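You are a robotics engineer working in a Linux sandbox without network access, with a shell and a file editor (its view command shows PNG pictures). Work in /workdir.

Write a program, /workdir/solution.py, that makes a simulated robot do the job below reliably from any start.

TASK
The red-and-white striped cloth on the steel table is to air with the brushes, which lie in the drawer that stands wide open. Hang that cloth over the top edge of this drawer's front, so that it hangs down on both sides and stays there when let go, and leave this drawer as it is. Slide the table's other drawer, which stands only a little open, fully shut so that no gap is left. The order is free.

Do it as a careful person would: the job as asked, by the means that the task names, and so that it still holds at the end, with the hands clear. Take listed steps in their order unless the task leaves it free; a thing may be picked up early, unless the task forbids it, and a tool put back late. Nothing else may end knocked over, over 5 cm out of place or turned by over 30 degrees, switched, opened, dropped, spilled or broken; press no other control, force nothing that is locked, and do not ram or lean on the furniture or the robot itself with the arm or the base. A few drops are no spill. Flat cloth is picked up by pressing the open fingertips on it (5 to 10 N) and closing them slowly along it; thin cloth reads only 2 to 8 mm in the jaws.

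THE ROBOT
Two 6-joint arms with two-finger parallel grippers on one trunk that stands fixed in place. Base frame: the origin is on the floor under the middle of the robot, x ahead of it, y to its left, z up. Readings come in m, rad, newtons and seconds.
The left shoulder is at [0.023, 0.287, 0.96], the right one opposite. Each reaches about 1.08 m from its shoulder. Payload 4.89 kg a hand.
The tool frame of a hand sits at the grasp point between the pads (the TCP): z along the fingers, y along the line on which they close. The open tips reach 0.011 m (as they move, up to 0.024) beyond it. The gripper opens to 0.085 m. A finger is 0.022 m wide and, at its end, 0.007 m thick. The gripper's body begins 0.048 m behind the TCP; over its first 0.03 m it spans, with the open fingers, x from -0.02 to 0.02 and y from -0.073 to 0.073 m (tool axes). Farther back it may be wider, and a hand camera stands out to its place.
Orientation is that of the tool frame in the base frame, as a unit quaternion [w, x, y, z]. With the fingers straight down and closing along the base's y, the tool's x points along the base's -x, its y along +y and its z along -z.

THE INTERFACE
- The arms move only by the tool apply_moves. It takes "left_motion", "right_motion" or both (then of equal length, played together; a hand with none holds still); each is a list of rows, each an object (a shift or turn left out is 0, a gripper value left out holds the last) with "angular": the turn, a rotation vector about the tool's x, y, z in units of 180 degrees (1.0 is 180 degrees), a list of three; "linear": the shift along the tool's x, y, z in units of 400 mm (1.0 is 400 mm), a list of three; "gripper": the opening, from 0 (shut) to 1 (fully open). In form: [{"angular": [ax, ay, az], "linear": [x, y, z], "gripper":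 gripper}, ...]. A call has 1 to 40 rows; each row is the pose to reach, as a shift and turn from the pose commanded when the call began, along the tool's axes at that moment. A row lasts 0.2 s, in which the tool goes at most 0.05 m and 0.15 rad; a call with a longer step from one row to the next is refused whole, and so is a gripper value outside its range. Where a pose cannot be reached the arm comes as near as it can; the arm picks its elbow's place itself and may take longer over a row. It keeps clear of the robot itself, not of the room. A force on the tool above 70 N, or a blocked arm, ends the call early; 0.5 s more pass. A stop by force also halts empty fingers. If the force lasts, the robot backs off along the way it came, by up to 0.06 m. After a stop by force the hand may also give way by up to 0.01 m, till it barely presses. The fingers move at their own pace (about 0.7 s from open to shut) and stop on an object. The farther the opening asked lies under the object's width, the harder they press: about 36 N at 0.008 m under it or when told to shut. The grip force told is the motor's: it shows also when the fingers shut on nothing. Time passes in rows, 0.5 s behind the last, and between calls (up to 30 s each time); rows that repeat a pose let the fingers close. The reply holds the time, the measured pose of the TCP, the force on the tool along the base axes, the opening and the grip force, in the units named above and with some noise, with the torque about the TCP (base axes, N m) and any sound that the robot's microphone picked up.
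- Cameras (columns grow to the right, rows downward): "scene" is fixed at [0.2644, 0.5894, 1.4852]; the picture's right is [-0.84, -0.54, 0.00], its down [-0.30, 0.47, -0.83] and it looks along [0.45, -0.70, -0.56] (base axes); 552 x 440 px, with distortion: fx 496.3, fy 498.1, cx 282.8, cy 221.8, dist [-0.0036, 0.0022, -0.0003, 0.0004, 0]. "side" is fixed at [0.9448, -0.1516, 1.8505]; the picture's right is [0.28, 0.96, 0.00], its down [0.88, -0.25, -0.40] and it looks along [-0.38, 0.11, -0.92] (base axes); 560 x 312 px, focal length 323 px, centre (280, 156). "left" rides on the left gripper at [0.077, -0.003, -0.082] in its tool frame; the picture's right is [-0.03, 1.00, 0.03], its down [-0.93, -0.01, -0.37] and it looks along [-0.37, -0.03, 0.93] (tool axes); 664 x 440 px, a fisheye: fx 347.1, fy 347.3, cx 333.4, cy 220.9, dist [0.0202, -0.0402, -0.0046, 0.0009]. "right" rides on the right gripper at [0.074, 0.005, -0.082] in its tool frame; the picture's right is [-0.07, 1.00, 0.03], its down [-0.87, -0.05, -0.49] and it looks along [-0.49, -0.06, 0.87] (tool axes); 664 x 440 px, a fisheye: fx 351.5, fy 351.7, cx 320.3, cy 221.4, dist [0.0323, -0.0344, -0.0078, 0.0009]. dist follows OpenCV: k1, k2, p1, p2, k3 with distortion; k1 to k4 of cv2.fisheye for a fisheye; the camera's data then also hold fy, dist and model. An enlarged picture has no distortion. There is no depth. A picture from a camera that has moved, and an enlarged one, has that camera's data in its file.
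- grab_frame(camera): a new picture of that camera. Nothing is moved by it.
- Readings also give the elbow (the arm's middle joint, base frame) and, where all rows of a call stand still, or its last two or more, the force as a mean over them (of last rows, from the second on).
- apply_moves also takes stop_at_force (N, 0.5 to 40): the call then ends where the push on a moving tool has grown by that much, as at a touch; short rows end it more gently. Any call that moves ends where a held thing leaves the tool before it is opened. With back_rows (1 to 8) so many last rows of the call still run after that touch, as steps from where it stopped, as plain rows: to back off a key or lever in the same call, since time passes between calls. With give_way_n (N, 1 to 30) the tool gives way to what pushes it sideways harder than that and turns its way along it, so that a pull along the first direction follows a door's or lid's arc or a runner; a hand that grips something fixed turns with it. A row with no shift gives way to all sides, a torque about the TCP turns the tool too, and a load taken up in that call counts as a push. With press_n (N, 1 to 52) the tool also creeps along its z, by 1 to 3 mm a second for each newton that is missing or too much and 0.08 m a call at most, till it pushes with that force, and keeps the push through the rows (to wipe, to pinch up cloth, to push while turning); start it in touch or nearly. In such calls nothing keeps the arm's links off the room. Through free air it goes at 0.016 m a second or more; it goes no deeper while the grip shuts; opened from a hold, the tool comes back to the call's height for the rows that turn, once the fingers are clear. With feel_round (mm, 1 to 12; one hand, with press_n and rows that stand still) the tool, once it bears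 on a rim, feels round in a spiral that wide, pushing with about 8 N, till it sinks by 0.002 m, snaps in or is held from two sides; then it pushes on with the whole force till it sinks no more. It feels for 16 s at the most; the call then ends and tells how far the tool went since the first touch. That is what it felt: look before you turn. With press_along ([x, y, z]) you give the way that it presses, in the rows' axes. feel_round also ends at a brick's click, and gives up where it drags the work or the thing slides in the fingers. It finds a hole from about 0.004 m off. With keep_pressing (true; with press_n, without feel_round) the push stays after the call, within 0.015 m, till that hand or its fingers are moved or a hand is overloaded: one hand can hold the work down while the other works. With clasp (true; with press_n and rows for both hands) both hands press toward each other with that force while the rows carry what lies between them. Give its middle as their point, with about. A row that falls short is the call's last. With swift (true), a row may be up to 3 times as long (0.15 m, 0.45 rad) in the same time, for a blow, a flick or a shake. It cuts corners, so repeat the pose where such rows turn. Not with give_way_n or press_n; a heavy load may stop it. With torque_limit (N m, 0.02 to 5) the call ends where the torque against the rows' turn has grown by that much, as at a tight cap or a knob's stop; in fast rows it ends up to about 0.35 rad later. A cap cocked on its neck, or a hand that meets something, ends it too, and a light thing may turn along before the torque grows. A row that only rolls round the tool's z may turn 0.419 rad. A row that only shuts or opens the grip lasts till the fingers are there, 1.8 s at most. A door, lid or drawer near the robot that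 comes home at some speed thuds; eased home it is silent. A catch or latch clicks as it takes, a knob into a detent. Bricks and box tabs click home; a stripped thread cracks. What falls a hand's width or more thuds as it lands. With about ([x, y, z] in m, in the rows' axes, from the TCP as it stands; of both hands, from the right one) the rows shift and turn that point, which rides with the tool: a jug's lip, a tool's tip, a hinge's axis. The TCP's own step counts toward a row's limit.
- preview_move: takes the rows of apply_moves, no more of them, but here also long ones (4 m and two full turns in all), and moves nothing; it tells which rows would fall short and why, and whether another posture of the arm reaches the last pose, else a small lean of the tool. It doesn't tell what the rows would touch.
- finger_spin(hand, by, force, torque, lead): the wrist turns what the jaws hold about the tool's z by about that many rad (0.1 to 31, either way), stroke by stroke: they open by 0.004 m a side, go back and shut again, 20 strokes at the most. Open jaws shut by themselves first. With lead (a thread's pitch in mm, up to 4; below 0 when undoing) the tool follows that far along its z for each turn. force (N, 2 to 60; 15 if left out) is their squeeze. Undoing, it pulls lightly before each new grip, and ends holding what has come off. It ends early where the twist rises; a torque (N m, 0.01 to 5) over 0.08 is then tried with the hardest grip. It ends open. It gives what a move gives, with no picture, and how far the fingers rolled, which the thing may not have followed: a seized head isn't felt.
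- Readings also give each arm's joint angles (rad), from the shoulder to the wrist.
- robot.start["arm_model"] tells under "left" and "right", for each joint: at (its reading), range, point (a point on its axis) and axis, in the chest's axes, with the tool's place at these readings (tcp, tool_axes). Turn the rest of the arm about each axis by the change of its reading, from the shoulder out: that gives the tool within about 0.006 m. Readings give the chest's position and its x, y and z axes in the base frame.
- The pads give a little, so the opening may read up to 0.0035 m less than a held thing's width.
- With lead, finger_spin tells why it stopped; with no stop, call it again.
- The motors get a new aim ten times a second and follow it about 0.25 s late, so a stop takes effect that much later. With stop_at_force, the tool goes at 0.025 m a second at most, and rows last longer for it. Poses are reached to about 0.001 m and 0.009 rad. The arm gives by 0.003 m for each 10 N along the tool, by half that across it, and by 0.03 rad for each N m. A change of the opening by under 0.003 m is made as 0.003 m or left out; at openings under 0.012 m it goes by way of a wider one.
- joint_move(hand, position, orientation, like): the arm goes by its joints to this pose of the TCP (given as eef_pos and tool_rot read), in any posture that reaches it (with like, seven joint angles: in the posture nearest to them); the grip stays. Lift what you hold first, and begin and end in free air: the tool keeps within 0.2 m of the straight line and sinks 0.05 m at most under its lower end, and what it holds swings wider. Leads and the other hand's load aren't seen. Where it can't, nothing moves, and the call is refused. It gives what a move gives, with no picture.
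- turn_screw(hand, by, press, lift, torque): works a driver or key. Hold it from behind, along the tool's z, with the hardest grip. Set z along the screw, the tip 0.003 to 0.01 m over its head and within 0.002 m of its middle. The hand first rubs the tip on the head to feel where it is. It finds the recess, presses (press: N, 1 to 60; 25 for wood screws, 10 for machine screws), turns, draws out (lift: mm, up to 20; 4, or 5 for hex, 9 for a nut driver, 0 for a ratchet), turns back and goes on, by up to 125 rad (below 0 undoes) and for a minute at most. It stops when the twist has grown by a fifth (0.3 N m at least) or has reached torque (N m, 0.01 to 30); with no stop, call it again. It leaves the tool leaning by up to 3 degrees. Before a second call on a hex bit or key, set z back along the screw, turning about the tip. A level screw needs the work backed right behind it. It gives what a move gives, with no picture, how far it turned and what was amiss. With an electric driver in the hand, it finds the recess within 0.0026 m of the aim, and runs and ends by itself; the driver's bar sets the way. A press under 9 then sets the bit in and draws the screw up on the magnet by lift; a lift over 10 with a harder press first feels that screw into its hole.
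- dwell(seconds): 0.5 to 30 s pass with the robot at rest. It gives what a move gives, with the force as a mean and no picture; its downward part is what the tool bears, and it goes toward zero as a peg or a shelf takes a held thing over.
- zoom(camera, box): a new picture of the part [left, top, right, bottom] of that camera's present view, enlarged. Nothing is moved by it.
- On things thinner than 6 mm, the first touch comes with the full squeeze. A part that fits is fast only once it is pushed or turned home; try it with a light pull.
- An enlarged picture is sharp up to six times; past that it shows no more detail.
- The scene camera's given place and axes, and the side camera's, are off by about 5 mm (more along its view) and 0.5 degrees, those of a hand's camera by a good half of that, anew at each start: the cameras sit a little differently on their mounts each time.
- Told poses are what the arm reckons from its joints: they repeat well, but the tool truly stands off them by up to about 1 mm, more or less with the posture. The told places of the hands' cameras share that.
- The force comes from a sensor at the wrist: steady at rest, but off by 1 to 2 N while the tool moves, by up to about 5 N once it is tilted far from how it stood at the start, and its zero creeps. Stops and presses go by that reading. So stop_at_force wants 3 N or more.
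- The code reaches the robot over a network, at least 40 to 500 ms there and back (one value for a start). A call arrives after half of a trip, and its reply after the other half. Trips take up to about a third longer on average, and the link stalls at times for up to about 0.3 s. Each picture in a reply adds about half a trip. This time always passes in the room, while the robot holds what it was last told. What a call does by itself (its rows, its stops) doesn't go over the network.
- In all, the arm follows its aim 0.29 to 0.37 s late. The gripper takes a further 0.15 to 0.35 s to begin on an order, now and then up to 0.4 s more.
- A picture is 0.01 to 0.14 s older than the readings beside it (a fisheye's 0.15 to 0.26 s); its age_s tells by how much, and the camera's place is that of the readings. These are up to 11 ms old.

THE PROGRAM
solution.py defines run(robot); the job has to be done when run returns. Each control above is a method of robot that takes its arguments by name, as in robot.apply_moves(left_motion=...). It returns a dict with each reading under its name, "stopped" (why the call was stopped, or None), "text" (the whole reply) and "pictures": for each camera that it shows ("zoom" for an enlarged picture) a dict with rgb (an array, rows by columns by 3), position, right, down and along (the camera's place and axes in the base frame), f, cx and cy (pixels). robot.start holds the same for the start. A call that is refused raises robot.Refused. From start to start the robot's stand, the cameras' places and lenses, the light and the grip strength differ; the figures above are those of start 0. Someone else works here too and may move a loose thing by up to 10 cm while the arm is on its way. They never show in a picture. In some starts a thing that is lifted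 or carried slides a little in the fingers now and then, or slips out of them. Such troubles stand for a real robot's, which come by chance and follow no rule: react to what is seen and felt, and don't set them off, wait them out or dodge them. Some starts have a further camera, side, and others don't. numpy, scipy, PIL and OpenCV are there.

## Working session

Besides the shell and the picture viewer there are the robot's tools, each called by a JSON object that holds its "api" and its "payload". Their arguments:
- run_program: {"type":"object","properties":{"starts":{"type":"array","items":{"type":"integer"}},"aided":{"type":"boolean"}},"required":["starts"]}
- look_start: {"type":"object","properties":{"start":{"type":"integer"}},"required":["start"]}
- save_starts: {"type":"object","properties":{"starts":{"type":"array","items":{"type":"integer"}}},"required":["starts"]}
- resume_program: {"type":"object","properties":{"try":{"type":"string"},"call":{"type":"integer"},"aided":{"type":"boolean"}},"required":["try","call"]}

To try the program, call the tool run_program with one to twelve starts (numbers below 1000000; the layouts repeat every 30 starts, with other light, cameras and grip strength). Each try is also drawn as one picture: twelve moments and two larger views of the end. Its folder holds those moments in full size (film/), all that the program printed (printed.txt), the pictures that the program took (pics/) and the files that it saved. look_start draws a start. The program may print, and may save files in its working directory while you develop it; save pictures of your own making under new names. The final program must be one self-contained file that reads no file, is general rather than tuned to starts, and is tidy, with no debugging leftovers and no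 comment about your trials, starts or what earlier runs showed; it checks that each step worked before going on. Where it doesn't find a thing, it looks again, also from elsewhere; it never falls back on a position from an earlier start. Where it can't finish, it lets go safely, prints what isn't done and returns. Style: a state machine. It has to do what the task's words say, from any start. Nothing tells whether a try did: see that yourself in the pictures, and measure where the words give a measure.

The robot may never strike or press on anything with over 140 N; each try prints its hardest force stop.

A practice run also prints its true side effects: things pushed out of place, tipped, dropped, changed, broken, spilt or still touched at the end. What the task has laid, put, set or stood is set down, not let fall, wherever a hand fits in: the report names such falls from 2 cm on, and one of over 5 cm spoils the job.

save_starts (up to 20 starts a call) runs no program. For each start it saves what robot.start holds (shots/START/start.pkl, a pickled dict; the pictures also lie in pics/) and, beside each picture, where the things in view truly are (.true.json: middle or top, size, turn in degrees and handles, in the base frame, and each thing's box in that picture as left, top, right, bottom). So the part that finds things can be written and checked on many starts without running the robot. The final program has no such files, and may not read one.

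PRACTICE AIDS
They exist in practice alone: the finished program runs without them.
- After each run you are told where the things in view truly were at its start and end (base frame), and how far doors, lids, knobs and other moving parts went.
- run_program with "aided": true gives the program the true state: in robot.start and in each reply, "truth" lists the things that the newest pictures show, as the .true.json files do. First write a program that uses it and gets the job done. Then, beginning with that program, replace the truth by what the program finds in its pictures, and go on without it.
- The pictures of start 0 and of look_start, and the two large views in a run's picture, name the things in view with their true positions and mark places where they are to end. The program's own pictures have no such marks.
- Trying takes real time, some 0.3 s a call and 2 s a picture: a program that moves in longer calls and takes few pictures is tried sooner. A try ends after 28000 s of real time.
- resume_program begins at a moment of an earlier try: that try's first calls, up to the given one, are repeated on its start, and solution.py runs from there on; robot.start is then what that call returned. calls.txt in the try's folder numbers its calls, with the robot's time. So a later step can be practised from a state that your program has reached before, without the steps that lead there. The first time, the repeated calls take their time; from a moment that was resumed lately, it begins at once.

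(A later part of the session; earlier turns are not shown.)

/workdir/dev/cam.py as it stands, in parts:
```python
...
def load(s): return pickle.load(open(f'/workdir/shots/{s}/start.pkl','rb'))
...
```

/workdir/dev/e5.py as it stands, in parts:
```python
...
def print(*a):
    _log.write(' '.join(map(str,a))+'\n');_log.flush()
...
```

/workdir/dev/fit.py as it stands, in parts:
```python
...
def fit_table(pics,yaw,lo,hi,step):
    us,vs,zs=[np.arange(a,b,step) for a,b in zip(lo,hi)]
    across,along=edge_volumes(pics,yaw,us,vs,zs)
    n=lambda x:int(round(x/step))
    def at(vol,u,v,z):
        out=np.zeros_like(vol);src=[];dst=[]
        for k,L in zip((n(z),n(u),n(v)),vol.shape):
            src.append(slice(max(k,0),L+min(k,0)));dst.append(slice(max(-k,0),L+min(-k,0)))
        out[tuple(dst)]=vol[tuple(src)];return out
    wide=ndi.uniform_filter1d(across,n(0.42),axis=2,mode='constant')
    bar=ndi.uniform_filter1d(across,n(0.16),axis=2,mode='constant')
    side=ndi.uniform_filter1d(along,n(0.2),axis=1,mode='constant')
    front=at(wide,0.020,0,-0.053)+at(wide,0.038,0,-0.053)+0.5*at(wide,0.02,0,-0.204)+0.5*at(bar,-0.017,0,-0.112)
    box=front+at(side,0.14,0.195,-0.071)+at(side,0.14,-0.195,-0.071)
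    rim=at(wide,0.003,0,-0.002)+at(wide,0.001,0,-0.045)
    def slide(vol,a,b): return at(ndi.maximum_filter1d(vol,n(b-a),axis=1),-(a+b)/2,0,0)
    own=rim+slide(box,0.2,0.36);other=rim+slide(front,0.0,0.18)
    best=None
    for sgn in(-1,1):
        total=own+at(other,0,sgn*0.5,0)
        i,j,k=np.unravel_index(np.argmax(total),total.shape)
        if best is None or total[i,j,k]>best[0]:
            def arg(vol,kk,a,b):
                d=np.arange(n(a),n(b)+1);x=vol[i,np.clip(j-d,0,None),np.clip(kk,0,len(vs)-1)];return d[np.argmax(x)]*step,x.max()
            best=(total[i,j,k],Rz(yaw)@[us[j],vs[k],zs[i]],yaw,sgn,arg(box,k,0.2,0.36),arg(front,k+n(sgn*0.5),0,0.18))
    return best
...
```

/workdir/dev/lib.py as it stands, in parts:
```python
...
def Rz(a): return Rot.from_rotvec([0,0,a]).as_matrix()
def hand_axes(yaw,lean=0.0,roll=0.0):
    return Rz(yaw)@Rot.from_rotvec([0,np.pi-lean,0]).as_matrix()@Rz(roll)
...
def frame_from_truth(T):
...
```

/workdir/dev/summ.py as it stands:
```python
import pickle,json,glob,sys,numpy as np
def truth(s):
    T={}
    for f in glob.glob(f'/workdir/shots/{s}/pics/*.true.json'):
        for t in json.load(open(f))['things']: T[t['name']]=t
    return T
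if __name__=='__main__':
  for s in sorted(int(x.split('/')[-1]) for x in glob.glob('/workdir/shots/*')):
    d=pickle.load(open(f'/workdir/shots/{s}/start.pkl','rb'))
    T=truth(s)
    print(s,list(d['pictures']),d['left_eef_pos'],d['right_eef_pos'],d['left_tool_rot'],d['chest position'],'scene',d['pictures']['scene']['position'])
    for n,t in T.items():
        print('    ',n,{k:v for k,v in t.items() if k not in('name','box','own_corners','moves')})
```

```bash
cd /workdir; python - <<'EOF'
import pickle
d=pickle.load(open('shots/0/start.pkl','rb'))
print(d.keys());print(d['arm_model']['left'])
print({k:v for k,v in d['pictures']['left'].items() if k!='rgb'})
print({k:v for k,v in d['pictures']['side'].items() if k!='rgb'})
import collections
print(collections.Counter((c,p.get('model'),p['rgb'].shape) for s in range(30) for c,p in pickle.load(open(f'shots/{s}/start.pkl','rb'))['pictures'].items()))
import numpy as np
for h in('left','right'):
  print([round(float(np.degrees(np.arctan2(p['along'][0],-p['along'][2])))) for s in range(30) for p in [pickle.load(open(f'shots/{s}/start.pkl','rb'))['pictures'][h]]])
EOF
cut -c1-200 runs/009_start0/log.txt; ls runs/009_start0 runs/009_start0/film; cat runs/009_start0/calls.txt | cut -c1-150 | sed -n 20,30p
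```

```text
dict_keys(['stopped', 'text', 't', 'left_eef_pos', 'left_tool_rot', 'left_contact_force', 'left_ft_torque', 'left_opening', 'left_finger_force', 'left_joint angles', 'left_elbow', 'right_eef_pos', 'right_tool_rot', 'right_contact_force', 'right_ft_torque', 'right_opening', 'right_finger_force', 'right_joint angles', 'right_elbow', 'chest position', 'chest axes', 'pictures', 'arm_model'])
{'at': [0.27175, 0.10542, 0.0, 1.4673, 1.57341, 1.56905, 0.27192], 'range': [[-2.96706, 2.96706], [-1.65806, 1.95477], [0.0, 0.0], [0.03491, 2.86234], [-1.15192, 4.76475], [-2.96706, 2.96706], [-3.05433, 3.05433]], 'point': [[0.06, 0.42, 0.0], [0.023, 0.2871, 0.0], [0.023, 0.2871, 0.0], [0.1012, 0.4012, 0.4226], [0.4788, 0.296, 0.4218], [0.4447, 0.1737, 0.4218], [0.5411, 0.1467, 0.3219]], 'axis': [[0.0, 0.0, -1.0], [0.2684, 0.9633, 0.0], [0.0, 0.0, 0.0], [0.2684, 0.9633, 0.0], [-0.2684, -0.9633, 0.0], [0.9633, -0.2684, 0.0006], [-0.0001, 0.0018, 1.0]], 'slides': [False, False, False, False, False, False, False], 'tcp': [0.5411, 0.1464, 0.1799], 'tool_axes': [[-1.0, -0.0001, -0.0001], [-0.0001, 1.0, -0.0018], [0.0001, -0.0018, -1.0]]}
{'position': array([0.4642, 0.1435, 1.2228]), 'right': array([ 0.0246,  0.9993, -0.0273]), 'down': array([ 0.928 , -0.0126,  0.3724]), 'along': array([ 0.3718, -0.0345, -0.9277]), 'f': 347.1, 'cx': 333.4, 'cy': 220.9, 'fy': 347.3, 'dist': array([ 0.0202, -0.0402, -0.0046,  0.0009]), 'model': 'fisheye', 'age_s': 0.209}
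{'position': array([ 0.9448, -0.1516,  1.8505]), 'right': array([0.2777, 0.9607, 0.    ]), 'down': array([ 0.8812, -0.2547, -0.3982]), 'along': array([-0.3825,  0.1106, -0.9173]), 'f': 323.1, 'cx': 280.0, 'cy': 156.0, 'age_s': 0.061}
Counter({('scene', 'radial', (440, 552, 3)): 30, ('right', 'fisheye', (440, 664, 3)): 30, ('left', 'fisheye', (440, 664, 3)): 30, ('side', None, (312, 560, 3)): 30})
[22, 22, 30, 28, 25, 21, 25, 28, 24, 30, 21, 23, 29, 21, 28, 24, 30, 30, 24, 30, 28, 25, 21, 23, 22, 27, 27, 23, 27, 25]
[29, 25, 26, 25, 26, 28, 21, 23, 27, 28, 22, 23, 30, 28, 27, 28, 28, 30, 27, 25, 29, 28, 26, 21, 24, 23, 24, 25, 30, 26]
t=1.3 left 3 [-0.1832 -0.0003  0.17  ] F [0.2, -0.2, 0.1] op 0.0851  
t=3.0 right 5 [-0.1704 -0.4503  0.13  ] F [-0.1, -0.5, 0.4] op 0.0851  
t=5.5 right 9 [-0.1191 -0.3685 -0.1151] F [0.5, -1.6, -0.4] op 0.0  
t=9.8 right 18 [-0.0341 -0.3688 -0.1147] F [-11.8, 0.3, -0.8] op 0.0  
t=15.9 right 37 [-0.0054 -0.3694 -0.1144] F [-3.2, -1.3, -0.4] op 0.0  stopped in row 28 (right hand): the force on the tool changed by as mu
-0.0
t=18.7 right 10 [-0.1727 -0.45    0.1279] F [0.5, -0.2, -0.5] op 0.0851  
t=22.2 right 14 [-0.2535 -0.4194  0.0606] F [1.6, -1.5, -0.8] op 0.0851  
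t=23.9 left 5 [1.000e-04 1.100e-02 1.596e-01] F [0.1, -0.2, 0.3] op 0.0851  
look1 cen [0.171, 0.003, 0.002] own [[0.044, 0.079, 0.002], [0.044, 0.073, 0.003], [0.302, 0.048, 0.003], [0.304, 0.051, 0.002]] 0.56 top 0.065
every row is in reach
t=27.3 left 13 [0.0612 0.0107 0.0609] F [-0.1, 0.0, -0.3] op 0.0704  
look2 cen [0.171, 0.003, 0.002] own [[0.044, 0.079, 0.002], [0.044, 0.073, 0.003], [0.302, 0.048, 0.003], [0.304, 0.051, 0.002]] 0.56 top 0.065
t=28.2 left 1 [0.0602 0.0109 0.03  ] F [0.2, 0.1, 0.3] op 0.0704  
t=30.1 left 11 [0.0604 0.011  0.0196] F [0.2, 0.1, 0.7] op 0.0704  stopped in row 6 (left hand): the force on the tool changed by as much
t=37.5 left 21 [0.0611 0.0108 0.0275] F [1.8, -0.4, 6.6] op 0.0123  
pinched cen [0.147, 0.001, 0.005] own [[0.023, 0.054, 0.006], [0.076, 0.052, 0.038], [0.274, 0.04, 0.003], [0.275, 0.042, 0.002]] 0.47 top 0.096
t=42.4 left 21 [-0.1935 -0.0845  0.2145] F [0.7, -0.3, -0.7] op 0.0123  
hang cen [0.065, -0.093, 0.132] own [[0.051, -0.028, 0.161], [0.029, -0.039, 0.216], [0.034, -0.05, 0.018], [0.071, -0.14, -0.017]] 0.18 top 0.272
t=46.0 left 28 [-0.265  -0.0861  0.0537] F [0.7, -0.3, -0.3] op 0.0  stopped in row 15 (left hand): the held thing left the tool; the comma
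arc cen [0.076, -0.102, -0.119] own [[0.026, -0.076, -0.127], [0.016, -0.07, -0.084], [0.016, -0.135, -0.131], [0.036, -0.092, -0.13]] 0.26 top -0.084
t=47.7 left 3 [-0.2649 -0.0861  0.0538] F [0.7, -0.4, -0.2] op 0.026  
t=52.4 left 20 [-0.1948 -0.0848  0.1435] F [0.0, -0.3, -0.3] op 0.026  
t=54.0 left 1 [-0.1949 -0.0846  0.1436] F [0.1, -0.4, -0.3] op 0.0851  
end cen [0.076, -0.102, -0.119] own [[0.026, -0.076, -0.127], [0.016, -0.07, -0.084], [0.016, -0.135, -0.131], [0.036, -0.092, -0.13]] 0.26 top -0.084
runs/009_start0:
calls.txt
film
film.png
frame.pkl
log.txt
pics
printed.txt
solution.py
strip.png

runs/009_start0/film:
00_0s.png
01_6s.png
02_16s.png
03_16s.png
04_22s.png
05_27s.png
06_38s.png
07_43s.png
08_48s.png
09_48s.png
10_54s.png
11_54s.png
20 42.4 s apply_moves
21 42.5 s grab_frame
22 42.6 s grab_frame
23 46.0 s apply_moves
24 46.0 s grab_frame
25 47.7 s apply_moves
26 52.4 s apply_moves
27 54.0 s apply_moves
28 54.1 s grab_frame
29 54.2 s grab_frame
```

```bash
cd /workdir; cat > dev/main.py <<'EOF'
"""Hang the red-and-white cloth over the front of the wide-open drawer and shut the other drawer.

Everything is planned in the table frame. Its origin is on the table's front top edge, above the
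middle of the wide-open drawer; u points into the table, v to the left and z up.
"""
from collections import Counter, namedtuple

import cv2
import numpy as np
from scipy import ndimage
from scipy.spatial import cKDTree
from scipy.spatial.distance import cdist
from scipy.spatial.transform import Rotation

# Shape of the table and of a shut drawer (m).
APRON_Z = -0.045
FRONT_OUTER_U, FRONT_INNER_U = 0.020, 0.038
FRONT_TOP_Z, FRONT_FOOT_Z, FRONT_WIDTH = -0.053, -0.204, 0.42
HANDLE_U, HANDLE_Z, HANDLE_WIDTH = -0.017, -0.112, 0.16
WALL_V, WALL_TOP_Z, BOTTOM_Z = 0.195, -0.071, -0.188
OTHER_DRAWER_V = -0.5

# The gripper (m) and the limit of one call.
FULL_OPENING, PINCH_OPENING, SHUT_TIP = 0.085, 0.070, 0.024
MAX_ROWS = 40

# A plan is a picture redrawn as if its camera looked straight down: rows along u, columns along v.
PLAN_FOCAL, PLAN_MIDDLE = 250.0, 500

ALONG_U = -np.pi / 2  # heading at which the fingers close along u
FINGERS_DOWN = np.diag([-1.0, 1.0, -1.0])

TableFit = namedtuple("TableFit", "score origin yaw wide ajar")


class GiveUp(Exception):
    """The present part of the job cannot be finished."""


def turn_z(angle):
    return Rotation.from_rotvec([0, 0, angle]).as_matrix()


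def blur(image, rows, columns=None):
    return cv2.GaussianBlur(image, (0, 0), sigmaX=columns or rows, sigmaY=rows)


def disc(size):
    return cv2.getStructuringElement(cv2.MORPH_ELLIPSE, (size | 1, size | 1))


# ---------------------------------------------------------------- cameras

class View:
    """A picture with its camera, placed in the frame that origin and yaw describe."""

    def __init__(self, picture, origin=(0, 0, 0), yaw=0.0):
        self.picture = picture
        self.position = (np.asarray(picture["position"]) - origin) @ turn_z(yaw)
        self.axes = np.array([picture[k] for k in ("right", "down", "along")]) @ turn_z(yaw)

    def project(self, points):
        """Pixel columns and rows of points; far outside the picture for those out of view."""
        camera = self.picture
        x, y, z = np.moveaxis((points - self.position) @ self.axes.T, -1, 0)
        radius = np.hypot(x, y) + 1e-12
        angle = np.arctan2(radius, z)
        if camera.get("model") == "fisheye":
            seen = angle < 1.1
            gain = angle * np.polyval([*camera["dist"][::-1], 1], angle ** 2) / radius
            a, b = x * gain, y * gain
        else:
            seen = angle < 0.9
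            a, b = x / np.where(seen, z, 1), y / np.where(seen, z, 1)
            k1, k2, p1, p2, k3 = camera.get("dist", np.zeros(5))
            r2 = a * a + b * b
            gain = np.polyval([k3, k2, k1, 1], r2) + 2 * (p1 * b + p2 * a)
            a, b = a * gain + p2 * r2, b * gain + p1 * r2
        pixels = a * camera["f"] + camera["cx"], b * camera.get("fy", camera["f"]) + camera["cy"]
        return [np.where(seen, p, -1e4).astype(np.float32) for p in pixels]

    def sample(self, points):
        """Colours at a grid of points, and which of the points are in the picture."""
        rgb = np.asarray(self.picture["rgb"], np.float32)
        image = np.dstack([rgb, np.ones_like(rgb[..., 0])])
        image = cv2.remap(image, *self.project(points), cv2.INTER_LINEAR)
        return image[..., :3], image[..., 3] > 0.999

    def plan(self):
        slopes = np.arange(-PLAN_MIDDLE, PLAN_MIDDLE + 1) / PLAN_FOCAL
        return self.sample(self.position + grid(slopes, slopes, -1.0))

    def place(self, rows, columns, z):
        """Points at height z that lie behind these pixels of the plan."""
        scale = (self.position[2] - z) / PLAN_FOCAL
        u = self.position[0] + (rows - PLAN_MIDDLE) * scale
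        v = self.position[1] + (columns - PLAN_MIDDLE) * scale
        return np.stack(np.broadcast_arrays(u, v, z), -1)

    def level(self, plan, corner, step, shape):
        """A plan resampled on a level grid that begins at the point corner."""
        scale = PLAN_FOCAL / (self.position[2] - corner[2])
        row, column = (corner[:2] - self.position[:2]) * scale + PLAN_MIDDLE
        warp = np.array([[scale * step, 0, column], [0, scale * step, row]])
        return cv2.warpAffine(plan, warp, shape[::-1], flags=cv2.INTER_LINEAR | cv2.WARP_INVERSE_MAP)


def grid(u, v, z):
    """Points of a plane: two of the coordinates are ranges, the third is a number."""
    return np.squeeze(np.stack(np.meshgrid(u, v, z, indexing="ij"), -1))


# ---------------------------------------------------------------- finding the table

def shade_plan(view):
    rgb, seen = view.plan()
    return np.log(rgb.mean(2) + 20), cv2.erode(seen.astype(np.float32), disc(21))


def main_direction(pictures):
    """Direction, within a quarter turn, along which most level edges run."""
    votes = np.zeros(900)
    for picture in pictures:
        shade, seen = shade_plan(View(picture))
        du, dv = np.gradient(blur(shade, 1.5))
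        cos2, sin2, energy = (blur(x, 5) for x in (du * du - dv * dv, 2 * du * dv, du * du + dv * dv))
        straightness = seen * (np.hypot(cos2, sin2) / (energy + 2e-5)) ** 8
        tenths = np.round(np.degrees(np.arctan2(sin2, cos2)) * 5).astype(int) % 900
        votes += np.bincount(tenths.ravel(), straightness.ravel(), 900)
    return np.radians(np.argmax(ndimage.gaussian_filter1d(votes, 7, mode="wrap")) / 10)


def edge_volumes(pictures, yaw, low, high, step):
    """For each cell of a box, how clearly the pictures show an edge along v, and one along u."""
    shape = tuple(int(n) for n in np.ceil((high - low) / step))
    volumes = np.zeros((shape[2], *shape[:2], 2), np.float32)
    for picture in pictures:
        view = View(picture, yaw=yaw)
        shade, seen = shade_plan(view)
        width = max(1.0, 0.6 * step * PLAN_FOCAL / max(view.position[2] - (low[2] + high[2]) / 2, 0.3))
        ridges = []
        for image in (shade, shade.T):
            edge = np.abs(np.gradient(blur(image, 0.7, 5), axis=0))
            edge /= edge + 0.03
            ridges.append(blur(edge, width) - blur(edge, 15 + width, width))
        plan = np.dstack([ridges[0] * seen, ridges[1].T * seen]) / len(pictures)
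        for i, layer in enumerate(volumes):
            corner = low + [0, 0, i * step]
            if corner[2] < view.position[2] - 0.08:
                layer += view.level(plan, corner, step, shape[:2])
    return np.ascontiguousarray(volumes.transpose(3, 1, 2, 0))


def fit_table(pictures, yaw, low, high, step):
    """Best match of the edges of the table and its two drawers within a box that is turned by yaw."""
    low, high = np.asarray(low), np.asarray(high)
    along_v, along_u = edge_volumes(pictures, yaw, low, high, step)

    def cells(length):
        return int(round(length / step))

    def at(volume, *offset):
        shifts = [(cells(x), size) for x, size in zip(offset, volume.shape)]
        moved = np.zeros_like(volume)
        moved[tuple(slice(max(-k, 0), n - max(k, 0)) for k, n in shifts)] = \
            volume[tuple(slice(max(k, 0), n - max(-k, 0)) for k, n in shifts)]
        return moved

    def line(volume, length, axis):
        return ndimage.uniform_filter1d(volume, cells(length), axis, mode="constant")

    def pulled_out(volume, least, most):
        return at(ndimage.maximum_filter1d(volume, cells(most - least), 0), -(least + most) / 2, 0, 0)

    def pull(volume, cell, least, most):
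        steps = np.arange(cells(least), cells(most) + 1)
        return step * steps[np.argmax(volume[np.maximum(cell[0] - steps, 0), cell[1], cell[2]])]

    broad, bar, wall = line(along_v, FRONT_WIDTH, 1), line(along_v, HANDLE_WIDTH, 1), line(along_u, 0.2, 0)
    front = (at(broad, FRONT_OUTER_U, 0, FRONT_TOP_Z) + at(broad, FRONT_INNER_U, 0, FRONT_TOP_Z)
             + (at(broad, FRONT_OUTER_U, 0, FRONT_FOOT_Z) + at(bar, HANDLE_U, 0, HANDLE_Z)) / 2)
    wide = front + at(wall, 0.14, WALL_V, WALL_TOP_Z) + at(wall, 0.14, -WALL_V, WALL_TOP_Z)
    ajar = at(front, 0, OTHER_DRAWER_V, 0)
    rim = at(broad, 0.003, 0, -0.002) + at(broad, 0.001, 0, APRON_Z)
    wide_range, ajar_range = (0.19, 0.36), (0.0, 0.18)
    score = rim + at(rim, 0, OTHER_DRAWER_V, 0) + pulled_out(wide, *wide_range) + pulled_out(ajar, *ajar_range)
    best = np.unravel_index(np.argmax(score), score.shape)
    return TableFit(float(score[best]), turn_z(yaw) @ (low + step * np.array(best)), yaw,
                    pull(wide, best, *wide_range), pull(ajar, best, *ajar_range))


def search_table(pictures):
    """Rough fit anywhere in front of the robot."""
    direction = main_direction(pictures)
    fits = [fit_table(pictures, yaw, (0.1, -1.0, 0.5), (1.15, 1.0, 1.06), 0.006)
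            for yaw in (direction, direction - np.pi / 2) if abs(yaw) < 1.25]
    return max(fits, key=lambda fit: fit.score)


def refine_table(pictures, rough):
    yaw = main_direction(pictures)
    yaw -= np.pi / 2 * round((yaw - rough.yaw) / (np.pi / 2))
    origin = rough.origin @ turn_z(yaw)
    return fit_table(pictures, yaw, origin - [0.45, 0.8, 0.27], origin + [0.08, 0.3, 0.06], 0.002)


def find_brushes(view, wide):
    """Points over whatever lies on the smooth bottom of the open drawer, at a brush's height."""
    points = grid(np.arange(FRONT_INNER_U - wide + 0.03, 0.0, 0.002), np.arange(-0.15, 0.15, 0.002), -0.15)
    rgb, seen = view.sample(points)
    red, green, blue = np.moveaxis(rgb, -1, 0)
    yellow = (np.minimum(red, green) - blue > 0.3 * (green + 20)) & (green > 110)
    detail = np.hypot(*np.gradient(blur(np.log(rgb.mean(2) + 20), 1))) > 0.07
    points[..., 2] = np.where(yellow, -0.10, -0.14)
    return points[seen & (yellow | ndimage.binary_fill_holes(detail))]


# ---------------------------------------------------------------- finding the cloth

def cloth_mask(rgb, stripe_gap):
    """The largest patch of red stripes with the white between them; stripe_gap is in pixels."""
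    red, green, blue = np.moveaxis(blur(rgb, 1), -1, 0)
    lead = red - np.maximum(green, blue)
    stripes = ((lead > 0.28 * (red + 20)) & (np.abs(green - blue) < 0.5 * lead)).astype(np.uint8)
    stripes = cv2.morphologyEx(stripes, cv2.MORPH_OPEN, disc(3))
    patches, count = ndimage.label(cv2.morphologyEx(stripes, cv2.MORPH_CLOSE, disc(stripe_gap)))
    if not count:
        return patches > 0
    return ndimage.binary_fill_holes(patches == 1 + np.argmax(np.bincount(patches.ravel())[1:]))


def cloth_points(views):
    """Points on the cloth that the first view shows, each at the height at which all views agree."""
    plans = [view.plan()[0] for view in views]
    mask = cloth_mask(plans[0], 21)
    if not mask.any():
        return np.zeros((0, 3))
    redness = [blur((p[..., 0] - p[..., 1]) / (p[..., 0] + p[..., 1] + 40), 1) for p in plans]
    box = ndimage.find_objects(cv2.dilate(mask.astype(np.uint8), disc(25)))[0]
    weight = cv2.dilate(mask[box].astype(np.float32), disc(5))
    heights = np.arange(-0.30, 0.10, 0.003)
    costs = []
    for z in heights:
        corner = views[0].place(box[0].start, box[1].start, z)
        step = (views[0].position[2] - z) / PLAN_FOCAL
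        cost = sum(np.minimum(np.abs(view.level(plan, corner, step, weight.shape) - redness[0][box]), 0.2)
                   for view, plan in zip(views[1:], redness[1:]))
        costs.append(blur(cost * weight, 4) + 0.5 * blur(cost * weight, 12))
    z = heights[ndimage.median_filter(np.argmin(costs, 0), 7)][mask[box]]
    return views[0].place(*np.nonzero(mask), z)[z > heights[3]]


def thin_out(points, cell):
    return points[np.unique(np.round(points / cell), axis=0, return_index=True)[1]]


def end_pinches(points):
    """Pinches along a cloth that lies flat on the table, across the middle of either short hem."""
    top = np.median(points[:, 2])
    if abs(top) > 0.025 or np.mean(np.abs(points[:, 2] - top) < 0.015) < 0.85:
        return []
    flat = points[np.abs(points[:, 2] - top) < 0.015, :2]
    corners = cv2.boxPoints(cv2.minAreaRect(flat.astype(np.float32)))
    axis = max(corners[1] - corners[0], corners[2] - corners[1], key=np.linalg.norm).astype(float)
    axis /= np.linalg.norm(axis)
    pinches = []
    for inward in (axis, -axis):
        depth = flat @ inward - np.percentile(flat @ inward, 1.5)
        hem = depth < 0.03
        spot = flat[hem].mean(0) + inward * (0.02 - depth[hem].mean())
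        pinches.append(pinch_pose([*spot, top], np.arctan2(inward[1], inward[0])))
    return sorted(pinches, key=lambda pinch: pinch[0])


def pinch_pose(spot, direction):
    """The upright hand at a spot, with its fingers closing along a direction."""
    heading = (direction + ALONG_U + np.pi) % (2 * np.pi) - np.pi
    if not -2.7 < heading < 1.6:
        heading -= np.pi * np.sign(heading)
    return pose(*spot, heading)


# ---------------------------------------------------------------- hands

def pose(u, v, z, heading=0.0, lean_u=0.0, lean_v=0.0):
    """Fingers down, turned about z by heading, then tilted so that they point toward +u and +v."""
    return np.array([u, v, z, heading, lean_u, lean_v], float)


def tool_axes(target):
    return Rotation.from_rotvec([target[5], -target[4], 0]).as_matrix() @ turn_z(target[3]) @ FINGERS_DOWN


class Hand:
    """One arm with its gripper and camera, driven in the table frame."""

    def __init__(self, robot, name):
        self.robot, self.name, self.reply = robot, name, robot.start
        self.origin, self.yaw = np.zeros(3), 0.0

    def reading(self, key):
        return self.reply[f"{self.name}_{key}"]

    @property
    def pose(self):
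        axes = turn_z(-self.yaw) @ Rotation.from_quat(np.roll(self.reading("tool_rot"), -1)).as_matrix()
        lean = axes[:2, 2] / np.sinc(np.arccos(np.clip(-axes[2, 2], -1, 1)) / np.pi)
        upright = FINGERS_DOWN @ tool_axes(pose(0, 0, 0, 0, *lean)).T @ axes
        position = (self.reading("eef_pos") - self.origin) @ turn_z(self.yaw)
        return pose(*position, np.arctan2(-upright[0, 1], upright[1, 1]), *lean)

    def rows(self, targets, step=0.04):
        start = last = self.pose
        axes = tool_axes(start)
        rows = []
        for target in targets:
            change = target - last
            count = int(max(np.linalg.norm(change[:3]) / step, np.linalg.norm(change[3:]) / 0.13)) + 1
            for between in np.linspace(last, target, count + 1)[1:]:
                turn = Rotation.from_matrix(axes.T @ tool_axes(between)).as_rotvec()
                rows.append({"linear": ((between - start)[:3] @ axes / 0.4).tolist(),
                             "angular": (turn / np.pi).tolist()})
            last = target
        return rows

    def play(self, rows, **options):
        """Run rows; tells whether they ran to their end."""
        self.reply = self.robot.apply_moves(**{f"{self.name}_motion": rows}, **options)
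        return not self.reply["stopped"]

    def move(self, *targets, step=0.04, opening=None, **options):
        """Go through the targets by step metres a row; tells whether nothing stopped the hand."""
        rows = self.rows(targets, step)
        if len(rows) >= MAX_ROWS:
            if len(targets) == 1:
                targets = (self.pose + targets[0]) / 2, targets[0]
            half = len(targets) // 2
            return all(self.move(*part, step=step, opening=opening, **options)
                       for part in (targets[:half], targets[half:]))
        if opening is not None:
            rows[0]["gripper"] = opening / FULL_OPENING
        return self.play(rows + rows[-1:], **options)

    def reaches(self, *targets):
        rows = self.rows(targets, step=0.1)
        rows = rows[::-1][::len(rows) // MAX_ROWS + 1][::-1]
        return "every row is in reach" in self.robot.preview_move(**{f"{self.name}_motion": rows})["text"]

    def rise(self, z):
        target = self.pose
        if target[2] < z - 0.005:
            target[2] = z
            self.move(target, step=0.03)

    def open(self, opening):
        self.play([{"gripper": opening / FULL_OPENING}] * 3)

    def holds(self):
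        return 0.001 < self.reading("opening") < 0.022

    def picture(self):
        return self.robot.grab_frame(camera=self.name)["pictures"][self.name]

    def look(self, target=None):
        if target is not None:
            self.move(target, opening=FULL_OPENING)
        return View(self.picture(), self.origin, self.yaw)


# ---------------------------------------------------------------- the job

class Job:
    """The state machine. Each state does one step, checks it and returns the next state."""

    def __init__(self, robot):
        self.robot = robot
        self.left, self.right = Hand(robot, "left"), Hand(robot, "right")
        self.pictures = list(robot.start["pictures"].values())
        self.visits = Counter()
        self.undone = {"drawer": "the other drawer is not shut", "cloth": "the cloth is not hung"}
        self.table = self.brushes = self.edge = self.cloth = self.grasp = self.length = None

    def run(self):
        state = self.find_table
        while state:
            self.visits[state.__name__] += 1
            print("state:", state.__name__)
            try:
                state = state()
            except (GiveUp, self.robot.Refused) as trouble:
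                print("stopped:", trouble)
                state = None if self.visits["withdraw"] else self.withdraw
        print("not done: " + "; ".join(self.undone.values()) if self.undone else "done")

    def adopt(self, fit):
        self.table = fit
        for hand in (self.left, self.right):
            hand.origin, hand.yaw = fit.origin, fit.yaw

    def over_edge(self, u, z):
        """Pose that puts the shut fingertips at this offset from the top edge of the front."""
        return pose(*(self.edge + [u, 0, z + SHUT_TIP]), ALONG_U)

    def find_table(self):
        fit = search_table(self.pictures)
        if fit.score > 1.2:
            self.adopt(fit)
            return self.survey
        shifts = [pose(0, 0, 0.08, lean_u=-0.3), pose(-0.05, 0.12, 0, 0.4, 0.3), pose(0, -0.24, 0, -0.8)]
        if self.visits["find_table"] > len(shifts):
            raise GiveUp("the table with its two drawers was not found")
        self.pictures = [self.robot.grab_frame(camera="scene")["pictures"]["scene"]]
        for hand in (self.left, self.right):
            hand.move(hand.pose + shifts[self.visits["find_table"] - 1])
            self.pictures.append(hand.picture())
        return self.find_table

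    def survey(self):
        rough = self.table
        stands = [(self.right, pose(-0.17, OTHER_DRAWER_V + 0.05, 0.13, lean_u=0.1)),
                  (self.left, pose(-rough.wide, 0.08, 0.17)),
                  (self.left, pose(0.0, -0.06, 0.16)),
                  (self.left, pose(0.06 - rough.wide / 2, 0, 0.17, lean_u=-0.25))]
        pictures = [hand.look(stand).picture for hand, stand in stands]
        fit = refine_table(pictures + [p for p in self.pictures if p.get("model") == "fisheye"], rough)
        if fit.score < 1.2 or np.linalg.norm(fit.origin - rough.origin) > 0.07:
            if self.visits["survey"] > 2:
                raise GiveUp("the table could not be measured")
            self.pictures = pictures
            return self.find_table
        self.adopt(fit)
        self.brushes = find_brushes(View(pictures[-1], fit.origin, fit.yaw), fit.wide)
        u = (FRONT_OUTER_U + FRONT_INNER_U) / 2 - fit.wide
        near = self.brushes[self.brushes[:, 0] < u + 0.12]
        v = min((-0.085, 0.085), key=lambda v: np.sum(np.abs(near[:, 1] - v) < 0.07) // 100)
        self.edge = np.array([u, v, FRONT_TOP_Z])
        return self.shut_drawer

    def shut_drawer(self):
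        """Push beside the handle with shut fingers, slowly at the end, till the drawer bears on its stop."""
        def before_front(gap, z=HANDLE_Z):
            return pose(FRONT_OUTER_U - SHUT_TIP - gap, OTHER_DRAWER_V + 0.13, z, lean_u=0.9)

        hand, ajar = self.right, self.table.ajar
        if hand.move(before_front(ajar + 0.07, -0.03), before_front(ajar + 0.02), opening=0):
            hand.move(before_front(0.02), step=0.005, stop_at_force=40)
            for force in (12, 25, 40):
                stopped = not hand.move(before_front(-0.022), step=0.0012, stop_at_force=force)
                if stopped and abs(hand.pose[0] - before_front(0)[0]) < 0.012:
                    del self.undone["drawer"]
                    break
        hand.move(before_front(ajar + 0.02), before_front(ajar + 0.07, 0.1))
        if "drawer" in self.undone and self.visits["shut_drawer"] < 2:
            return self.shut_drawer
        hand.move(pose(self.edge[0], self.edge[1] - 0.34, 0.06, np.pi / 2, lean_v=1.0), opening=FULL_OPENING)
        return self.find_cloth

    def find_cloth(self):
        if self.visits["find_cloth"] > 8:
            raise GiveUp("the cloth could not be picked up and hung")
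        self.left.rise(0.12)
        stands = [pose(0.0, 0, 0.2, lean_u=0.25), pose(0.06 - self.table.wide / 2, 0, 0.17, lean_u=-0.25),
                  pose(0.0, 0.25, 0.25, lean_u=0.2), pose(-0.03, -0.2, 0.25, lean_u=0.2)]
        for stand in stands:
            first = self.left.look(stand)
            mask = cloth_mask(first.plan()[0], 21)
            if mask.sum() < 800:
                continue
            others = [self.left.look(stand + shift) for shift in (pose(-0.06, 0.04, 0), pose(-0.03, -0.06, 0))]
            self.cloth = thin_out(cloth_points([first] + others), 0.003)
            if len(self.cloth) > 300:
                return self.approach
        raise GiveUp("the cloth is neither on the table nor in the drawer")

    def approach(self):
        for grasp in end_pinches(self.cloth):
            above = grasp + pose(0, 0, 0.06)
            if self.left.reaches(above, grasp + pose(0, 0, 0.015)):
                self.grasp = grasp
                self.left.move(above, opening=PINCH_OPENING)
                self.left.look()
                return self.pinch
        raise GiveUp("the cloth lies where the hand cannot pinch it")

    def pinch(self):
        hand = self.left
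        if hand.move(self.grasp - pose(0, 0, 0.015), step=0.003, stop_at_force=4):
            return self.find_cloth
        closing = [{"gripper": float(x)} for x in np.linspace(PINCH_OPENING / FULL_OPENING, 0, 15)]
        hand.play([{}] * 3 + closing + [{}] * 3, press_n=7)
        if hand.holds():
            return self.lift
        hand.open(PINCH_OPENING)
        return self.find_cloth

    def lift(self):
        hand = self.left
        hand.move(hand.pose + pose(-0.03, 0, 0.095), pose(-0.06, self.edge[1], 0.23, ALONG_U),
                  self.over_edge(0.07, 0.29), step=0.02)
        if not hand.holds():
            return self.find_cloth
        tip = hand.pose[:3] - [0, 0, SHUT_TIP]
        drops = np.arange(0, 0.42, 0.002)
        mask = cloth_mask(self.right.look().sample(tip + grid(np.arange(-0.16, 0.16, 0.002), 0, -drops))[0], 15)
        if not mask.any():
            hand.open(PINCH_OPENING)
            return self.find_cloth
        self.length = drops[mask.any(0)].max()
        return self.drape

    def drape(self):
        """Lower the cloth's tail into the drawer and lead its held end round the edge to the outside."""
        hand = self.left
        radius = 0.088 + 0.25 * (self.length - 0.205)
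        arc = [self.over_edge(-(radius - 0.006 * a) * np.sin(a), (radius - 0.006 * a) * np.cos(a))
               for a in np.radians([0, 20, 40, 55, 70, 85, 100, 115])]
        hand.move(self.over_edge(0.05, radius + 0.03), *arc, step=0.015)
        hand.open(0.026)
        hand.move(hand.pose + pose(-0.01, 0, 0.05), hand.pose + pose(0, 0, 0.17), step=0.03)
        return self.check_hang

    def check_hang(self):
        """Triangulate the hems of both flaps from above the edge and from either side of it."""
        sights = []
        for u in (-0.12, 0.0, 0.12):
            view = self.left.look(self.over_edge(u, 0.17) - pose(0, 0.02, 0))
            rows = np.nonzero(cloth_mask(view.plan()[0], 21))[0]
            if len(rows) < 400:
                return self.find_cloth
            sights.append((view.position - self.edge, (np.percentile(rows, [1, 99]) - PLAN_MIDDLE) / PLAN_FOCAL))
        top, top_slopes = sights[1]
        self.hems = []
        for side, (eye, slopes) in enumerate(sights[::2]):
            u, z = np.linalg.solve([[1, slopes[side]], [1, top_slopes[side]]],
                                   [eye[0] + slopes[side] * eye[2], top[0] + top_slopes[side] * top[2]])
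            self.hems.append((u, z))
        if all(z < -0.04 for _, z in self.hems) and self.hems[0][0] < 0 < self.hems[1][0]:
            del self.undone["cloth"]
            return self.withdraw
        return self.find_cloth

    def withdraw(self):
        if self.table:
            for hand in (self.left, self.right):
                hand.rise(0.15)
        return None


def run(robot):
    Job(robot).run()
EOF
cat > dev/harness.py <<'EOF'


# ======== development harness ========
import pickle as _pk
_log=open('log.txt','w')
def log(*a):
    _log.write(' '.join(map(str,a))+'\n');_log.flush()
_print=print
_seq=[]
def print(*a):
    log(*a)
    if a[0]=='state:': _seq.append(a[1])
    else: _print(*a)
_play=Hand.play
def _p(self,rows,**o):
    r=_play(self,rows,**o);q=self.reply
    log(f"  t={q['t']:.1f}",self.name,len(rows),np.round(self.pose,3).tolist(),'F',self.reading('contact_force'),'op',self.reading('opening'),q.get('heard',''),(q['stopped'] or '')[:80])
    if q.get('heard'): _seq.append('['+str(q['heard'])[:30]+']')
    if 'left the tool' in (q['stopped'] or ''): _seq.append('[SLIP]')
    if 'press_n' in o: _seq.append('op%.1f'%(1000*self.reading('opening')))
    return r
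Hand.play=_p
_dump=[]
def _wrap(name):
    f=getattr(Job,name)
    def g(self):
        try: return f(self)
        finally:
            _dump.append((name,{k:v for k,v in self.__dict__.items() if k in('brushes','edge','cloth','grasp','length','hems')},tuple(self.table or ())))
            _pk.dump(_dump,open('dump.pkl','wb'))
            if name in('find_table','survey'): log(self.table)
            if name=='lift' and self.length: _seq.append('L%.3f'%self.length)
            if name=='check_hang' and hasattr(self,'hems'): _seq.append(str(np.round(self.hems,3).tolist()))
    g.__name__=name;setattr(Job,name,g)
for _n in('find_table','survey','find_cloth','approach','lift','check_hang'): _wrap(_n)
def run(robot):
    try: Job(robot).run()
    finally: _print(' '.join(_seq).replace('find_table survey shut_drawer','..').replace('find_cloth approach pinch','FAP'))
EOF
cat > dev/mk.sh <<'EOF'
#!/bin/bash
cd /workdir; cat dev/main.py dev/harness.py "$@" > solution.py; python -c "import ast;ast.parse(open('/workdir/solution.py').read())"
EOF
chmod +x dev/mk.sh; dev/mk.sh
cd dev; python - <<'EOF'
from cam import load,truth,frame_from_truth,Rz
import main as M,numpy as np,time
class R: pass
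for s in (0,22,15,16,26):
    d=load(s);t=time.time();f=M.search_table(list(d['pictures'].values()));print(s,f,time.time()-t)
    if s in(0,22):
        o,yaw,now=frame_from_truth(truth(s));print(o+Rz(yaw)@[-0.17,0,0.146],yaw,now)
r=R();r.start=dict(d);h=M.Hand(r,'left');h.yaw=0.3;print(h.pose)
from scipy.spatial.transform import Rotation
p=M.pose(0,0,0,-2,0.5,-0.7);r.start['left_tool_rot']=np.roll(Rotation.from_matrix(Rz(0.3)@M.tool_axes(p)).as_quat(),1);print(h.pose)
import lib
print(np.round(lib.hand_axes(0,0,np.pi/2)-M.tool_axes(M.pose(0,0,0,M.ALONG_U)),3),np.round(lib.hand_axes(np.pi/2,1)-M.tool_axes(M.pose(0,0,0,np.pi/2,0,1)),3))
EOF
```

```text
0 TableFit(score=2.4975883960723877, origin=array([0.80411176, 0.11398368, 0.908     ]), yaw=np.float64(-0.01745329251994332), wide=np.float64(0.276), ajar=np.float64(0.096)) 2.1387267112731934
[0.81119585 0.12011227 0.89985   ] -0.016395765818923325 0.2832
22 TableFit(score=1.697115421295166, origin=array([0.59369487, 0.24091991, 0.908     ]), yaw=np.float64(0.6963863715457375), wide=np.float64(0.33), ajar=np.float64(0.10200000000000001)) 3.3066835403442383
[0.59303412 0.24236945 0.90385   ] 0.6946918001382447 0.33
15 TableFit(score=2.3594770431518555, origin=array([0.79939896, 0.19985321, 0.89      ]), yaw=np.float64(0.0890117918517108), wide=np.float64(0.294), ajar=np.float64(0.10200000000000001)) 2.549255847930908
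16 TableFit(score=2.0775668621063232, origin=array([0.80227454, 0.15660001, 0.89      ]), yaw=np.float64(-0.001745329251994221), wide=np.float64(0.33), ajar=np.float64(0.10200000000000001)) 2.0103554725646973
26 TableFit(score=2.4847376346588135, origin=array([0.8095579 , 0.08445125, 0.914     ]), yaw=np.float64(-0.10646508437165392), wide=np.float64(0.294), ajar=np.float64(0.096)) 1.7740826606750488
[ 0.47366506 -0.02771547  1.196      -0.3         0.          0.        ]
[ 0.47366506 -0.02771547  1.196      -2.          0.5        -0.7       ]
[[ 0.  0.  0.]
 [ 0.  0.  0.]
 [-0.  0.  0.]] [[ 0.  0.  0.]
 [ 0.  0.  0.]
 [ 0. -0.  0.]]
```

{"api": "run_program", "payload": {"starts": [0]}}

```text
start 0: the program ran to its end; ended at 81 s after 37 calls; force stops 0; side effects: none; picture: runs/011_start0/film.png
truly, at the start (base frame, m): towel drawer middle [0.873, -0.381, 0.754], slid to 0.1 (shut 0.0, open 0.336); glass cloth middle [0.982, 0.12, 0.902], its own corners [[0.856, 0.198, 0.902], [0.856, 0.192, 0.903], [1.114, 0.163, 0.903], [1.116, 0.166, 0.902]], 56% lying open; scrubbing brush middle [0.667, 0.186, 0.754], turned -91.0 degrees; brush drawer middle [0.698, 0.122, 0.754], slid to 0.2832 (shut 0.0, open 0.336)
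truly, at the end (base frame, m): towel drawer middle [0.973, -0.382, 0.754], slid to -0.0 (shut 0.0, open 0.336); glass cloth middle [0.543, 0.054, 0.798], its own corners [[0.493, 0.116, 0.737], [0.487, 0.107, 0.727], [0.578, 0.123, 0.766], [0.58, 0.111, 0.747]], 21% lying open; brush drawer middle [0.698, 0.122, 0.754], slid to 0.2832 (shut 0.0, open 0.336); scrubbing brush middle [0.667, 0.186, 0.754], turned -91.0 degrees; bottle brush middle [0.826, 0.12, 0.744], turned -91.0 degrees
truly, parts that move: towel drawer slides from 0 (shut) to 336 (open) mm: 100 at the start, -0 to 100 on the way, -0 at the end; brush drawer slides from 0 (shut) to 336 (open) mm: 283.2 at the start, 283.2 to 283.2 on the way, 283.2 at the end
done
.. FAP op4.4 lift L0.216 drape check_hang [[-0.057, -0.098], [0.036, -0.072]] withdraw
```

View /workdir/runs/011_start0/film.png

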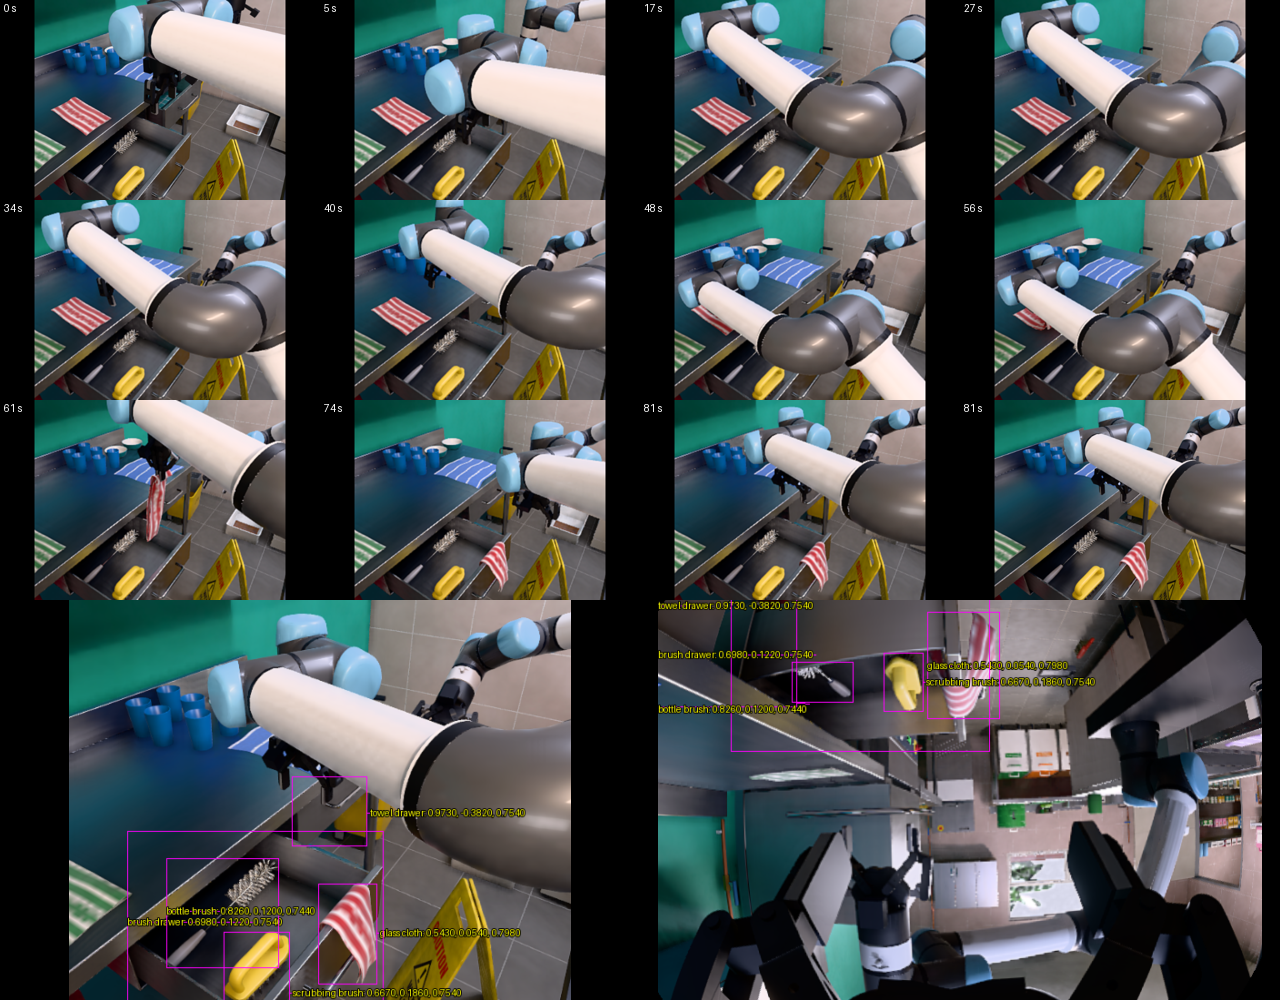

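```bash
cd /workdir; cat runs/011_start0/log.txt | cut -c1-190; ls runs/011_start0/pics/*.png | xargs -n1 basename | tr '\n' ' '
```

```text
state: find_table
TableFit(score=2.4975883960723877, origin=array([0.80411176, 0.11398368, 0.908     ]), yaw=np.float64(-0.01745329251994332), wide=np.float64(0.276), ajar=np.float64(0.096))
state: survey
  t=3.6 right 6 [-0.17, -0.45, 0.13, -0.001, 0.096, 0.001] F [-0.1, -0.5, -0.3] op 0.0851  
  t=5.2 left 4 [-0.276, 0.08, 0.17, 0.001, -0.002, -0.004] F [0.4, -0.6, 0.0] op 0.0851  
  t=7.8 left 9 [-0.0, -0.06, 0.159, -0.001, -0.0, 0.006] F [-0.2, 0.0, -0.8] op 0.0851  
  t=9.3 left 4 [-0.078, -0.001, 0.171, 0.001, -0.249, -0.004] F [-0.6, -0.8, -0.5] op 0.0851  
TableFit(score=2.611572742462158, origin=array([0.81214868, 0.11582973, 0.898     ]), yaw=np.float64(-0.01919862177193754), wide=np.float64(0.28600000000000003), ajar=np.float64(0.1020000000
state: shut_drawer
  t=16.9 right 11 [-0.125, -0.37, -0.112, 0.004, 0.905, -0.0] F [0.1, -1.2, -1.0] op 0.0  
  t=22.0 right 22 [-0.028, -0.37, -0.112, 0.004, 0.898, -0.002] F [-12.0, -2.1, -0.2] op 0.0  
  t=27.4 right 40 [-0.006, -0.37, -0.112, 0.001, 0.893, 0.005] F [-0.9, -1.0, -0.8] op 0.0  stopped in row 24 (right hand): the force on the tool changed by as much as was 
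  t=30.2 right 11 [-0.177, -0.37, 0.099, -0.007, 0.905, -0.007] F [0.6, -1.5, -0.9] op 0.0  
  t=34.3 right 17 [-0.257, -0.425, 0.06, 1.579, -0.0, 1.005] F [1.5, -0.9, -0.9] op 0.0851  
state: find_cloth
  t=36.0 left 5 [-0.0, -0.001, 0.2, -0.001, 0.247, 0.002] F [0.4, 0.8, 0.5] op 0.0851  
  t=37.5 left 3 [-0.06, 0.04, 0.199, -0.001, 0.253, 0.0] F [0.7, 0.4, 0.3] op 0.0851  
  t=39.1 left 4 [-0.029, -0.06, 0.2, -0.001, 0.251, 0.002] F [0.5, 1.4, -0.2] op 0.0851  
state: approach
  t=43.5 left 15 [0.062, 0.014, 0.069, -1.679, -0.001, -0.001] F [0.1, -0.2, -0.3] op 0.0704  
state: pinch
  t=47.9 left 26 [0.062, 0.014, 0.021, -1.678, -0.001, -0.001] F [0.4, -0.3, 1.5] op 0.0704  stopped in row 19 (left hand): the force on the tool changed by as much as was a
  t=55.9 left 21 [0.062, 0.014, 0.029, -1.68, 0.001, -0.004] F [-0.5, -0.5, 7.4] op 0.0044  
state: lift
  t=61.0 left 22 [-0.186, -0.086, 0.258, -1.566, -0.004, 0.001] F [0.1, -0.2, -0.9] op 0.0044  
state: drape
  t=68.3 left 33 [-0.327, -0.085, -0.063, -1.569, 0.003, 0.0] F [0.1, 0.2, 0.0] op 0.0044  
  t=70.0 left 3 [-0.327, -0.085, -0.063, -1.571, 0.003, 0.0] F [0.3, -0.4, 0.1] op 0.0264  
  t=72.2 left 8 [-0.328, -0.084, 0.107, -1.571, 0.003, 0.0] F [0.1, -0.1, -0.9] op 0.0264  
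state: check_hang
  t=74.0 left 3 [-0.377, -0.105, 0.141, -1.573, -0.003, -0.006] F [0.5, -0.5, -0.5] op 0.0851  
  t=76.0 left 5 [-0.256, -0.105, 0.141, -1.571, 0.004, 0.001] F [0.2, -0.1, 0.0] op 0.0851  
  t=77.7 left 4 [-0.137, -0.105, 0.141, -1.571, -0.001, 0.004] F [0.1, -0.2, -0.4] op 0.0851  
state: withdraw
  t=79.0 left 2 [-0.137, -0.105, 0.15, -1.571, -0.001, 0.004] F [0.5, -0.4, -0.8] op 0.0851  
  t=80.6 right 5 [-0.257, -0.425, 0.15, 1.575, -0.0, 1.006] F [1.5, -0.6, -1.6] op 0.0851  
done
000_left.png 000_right.png 000_scene.png 000_side.png 002_right.png 005_left.png 007_left.png 009_left.png 020_left.png 022_left.png 024_left.png 028_left.png 035_right.png 042_left.png 044_left.png 046_left.png 
```

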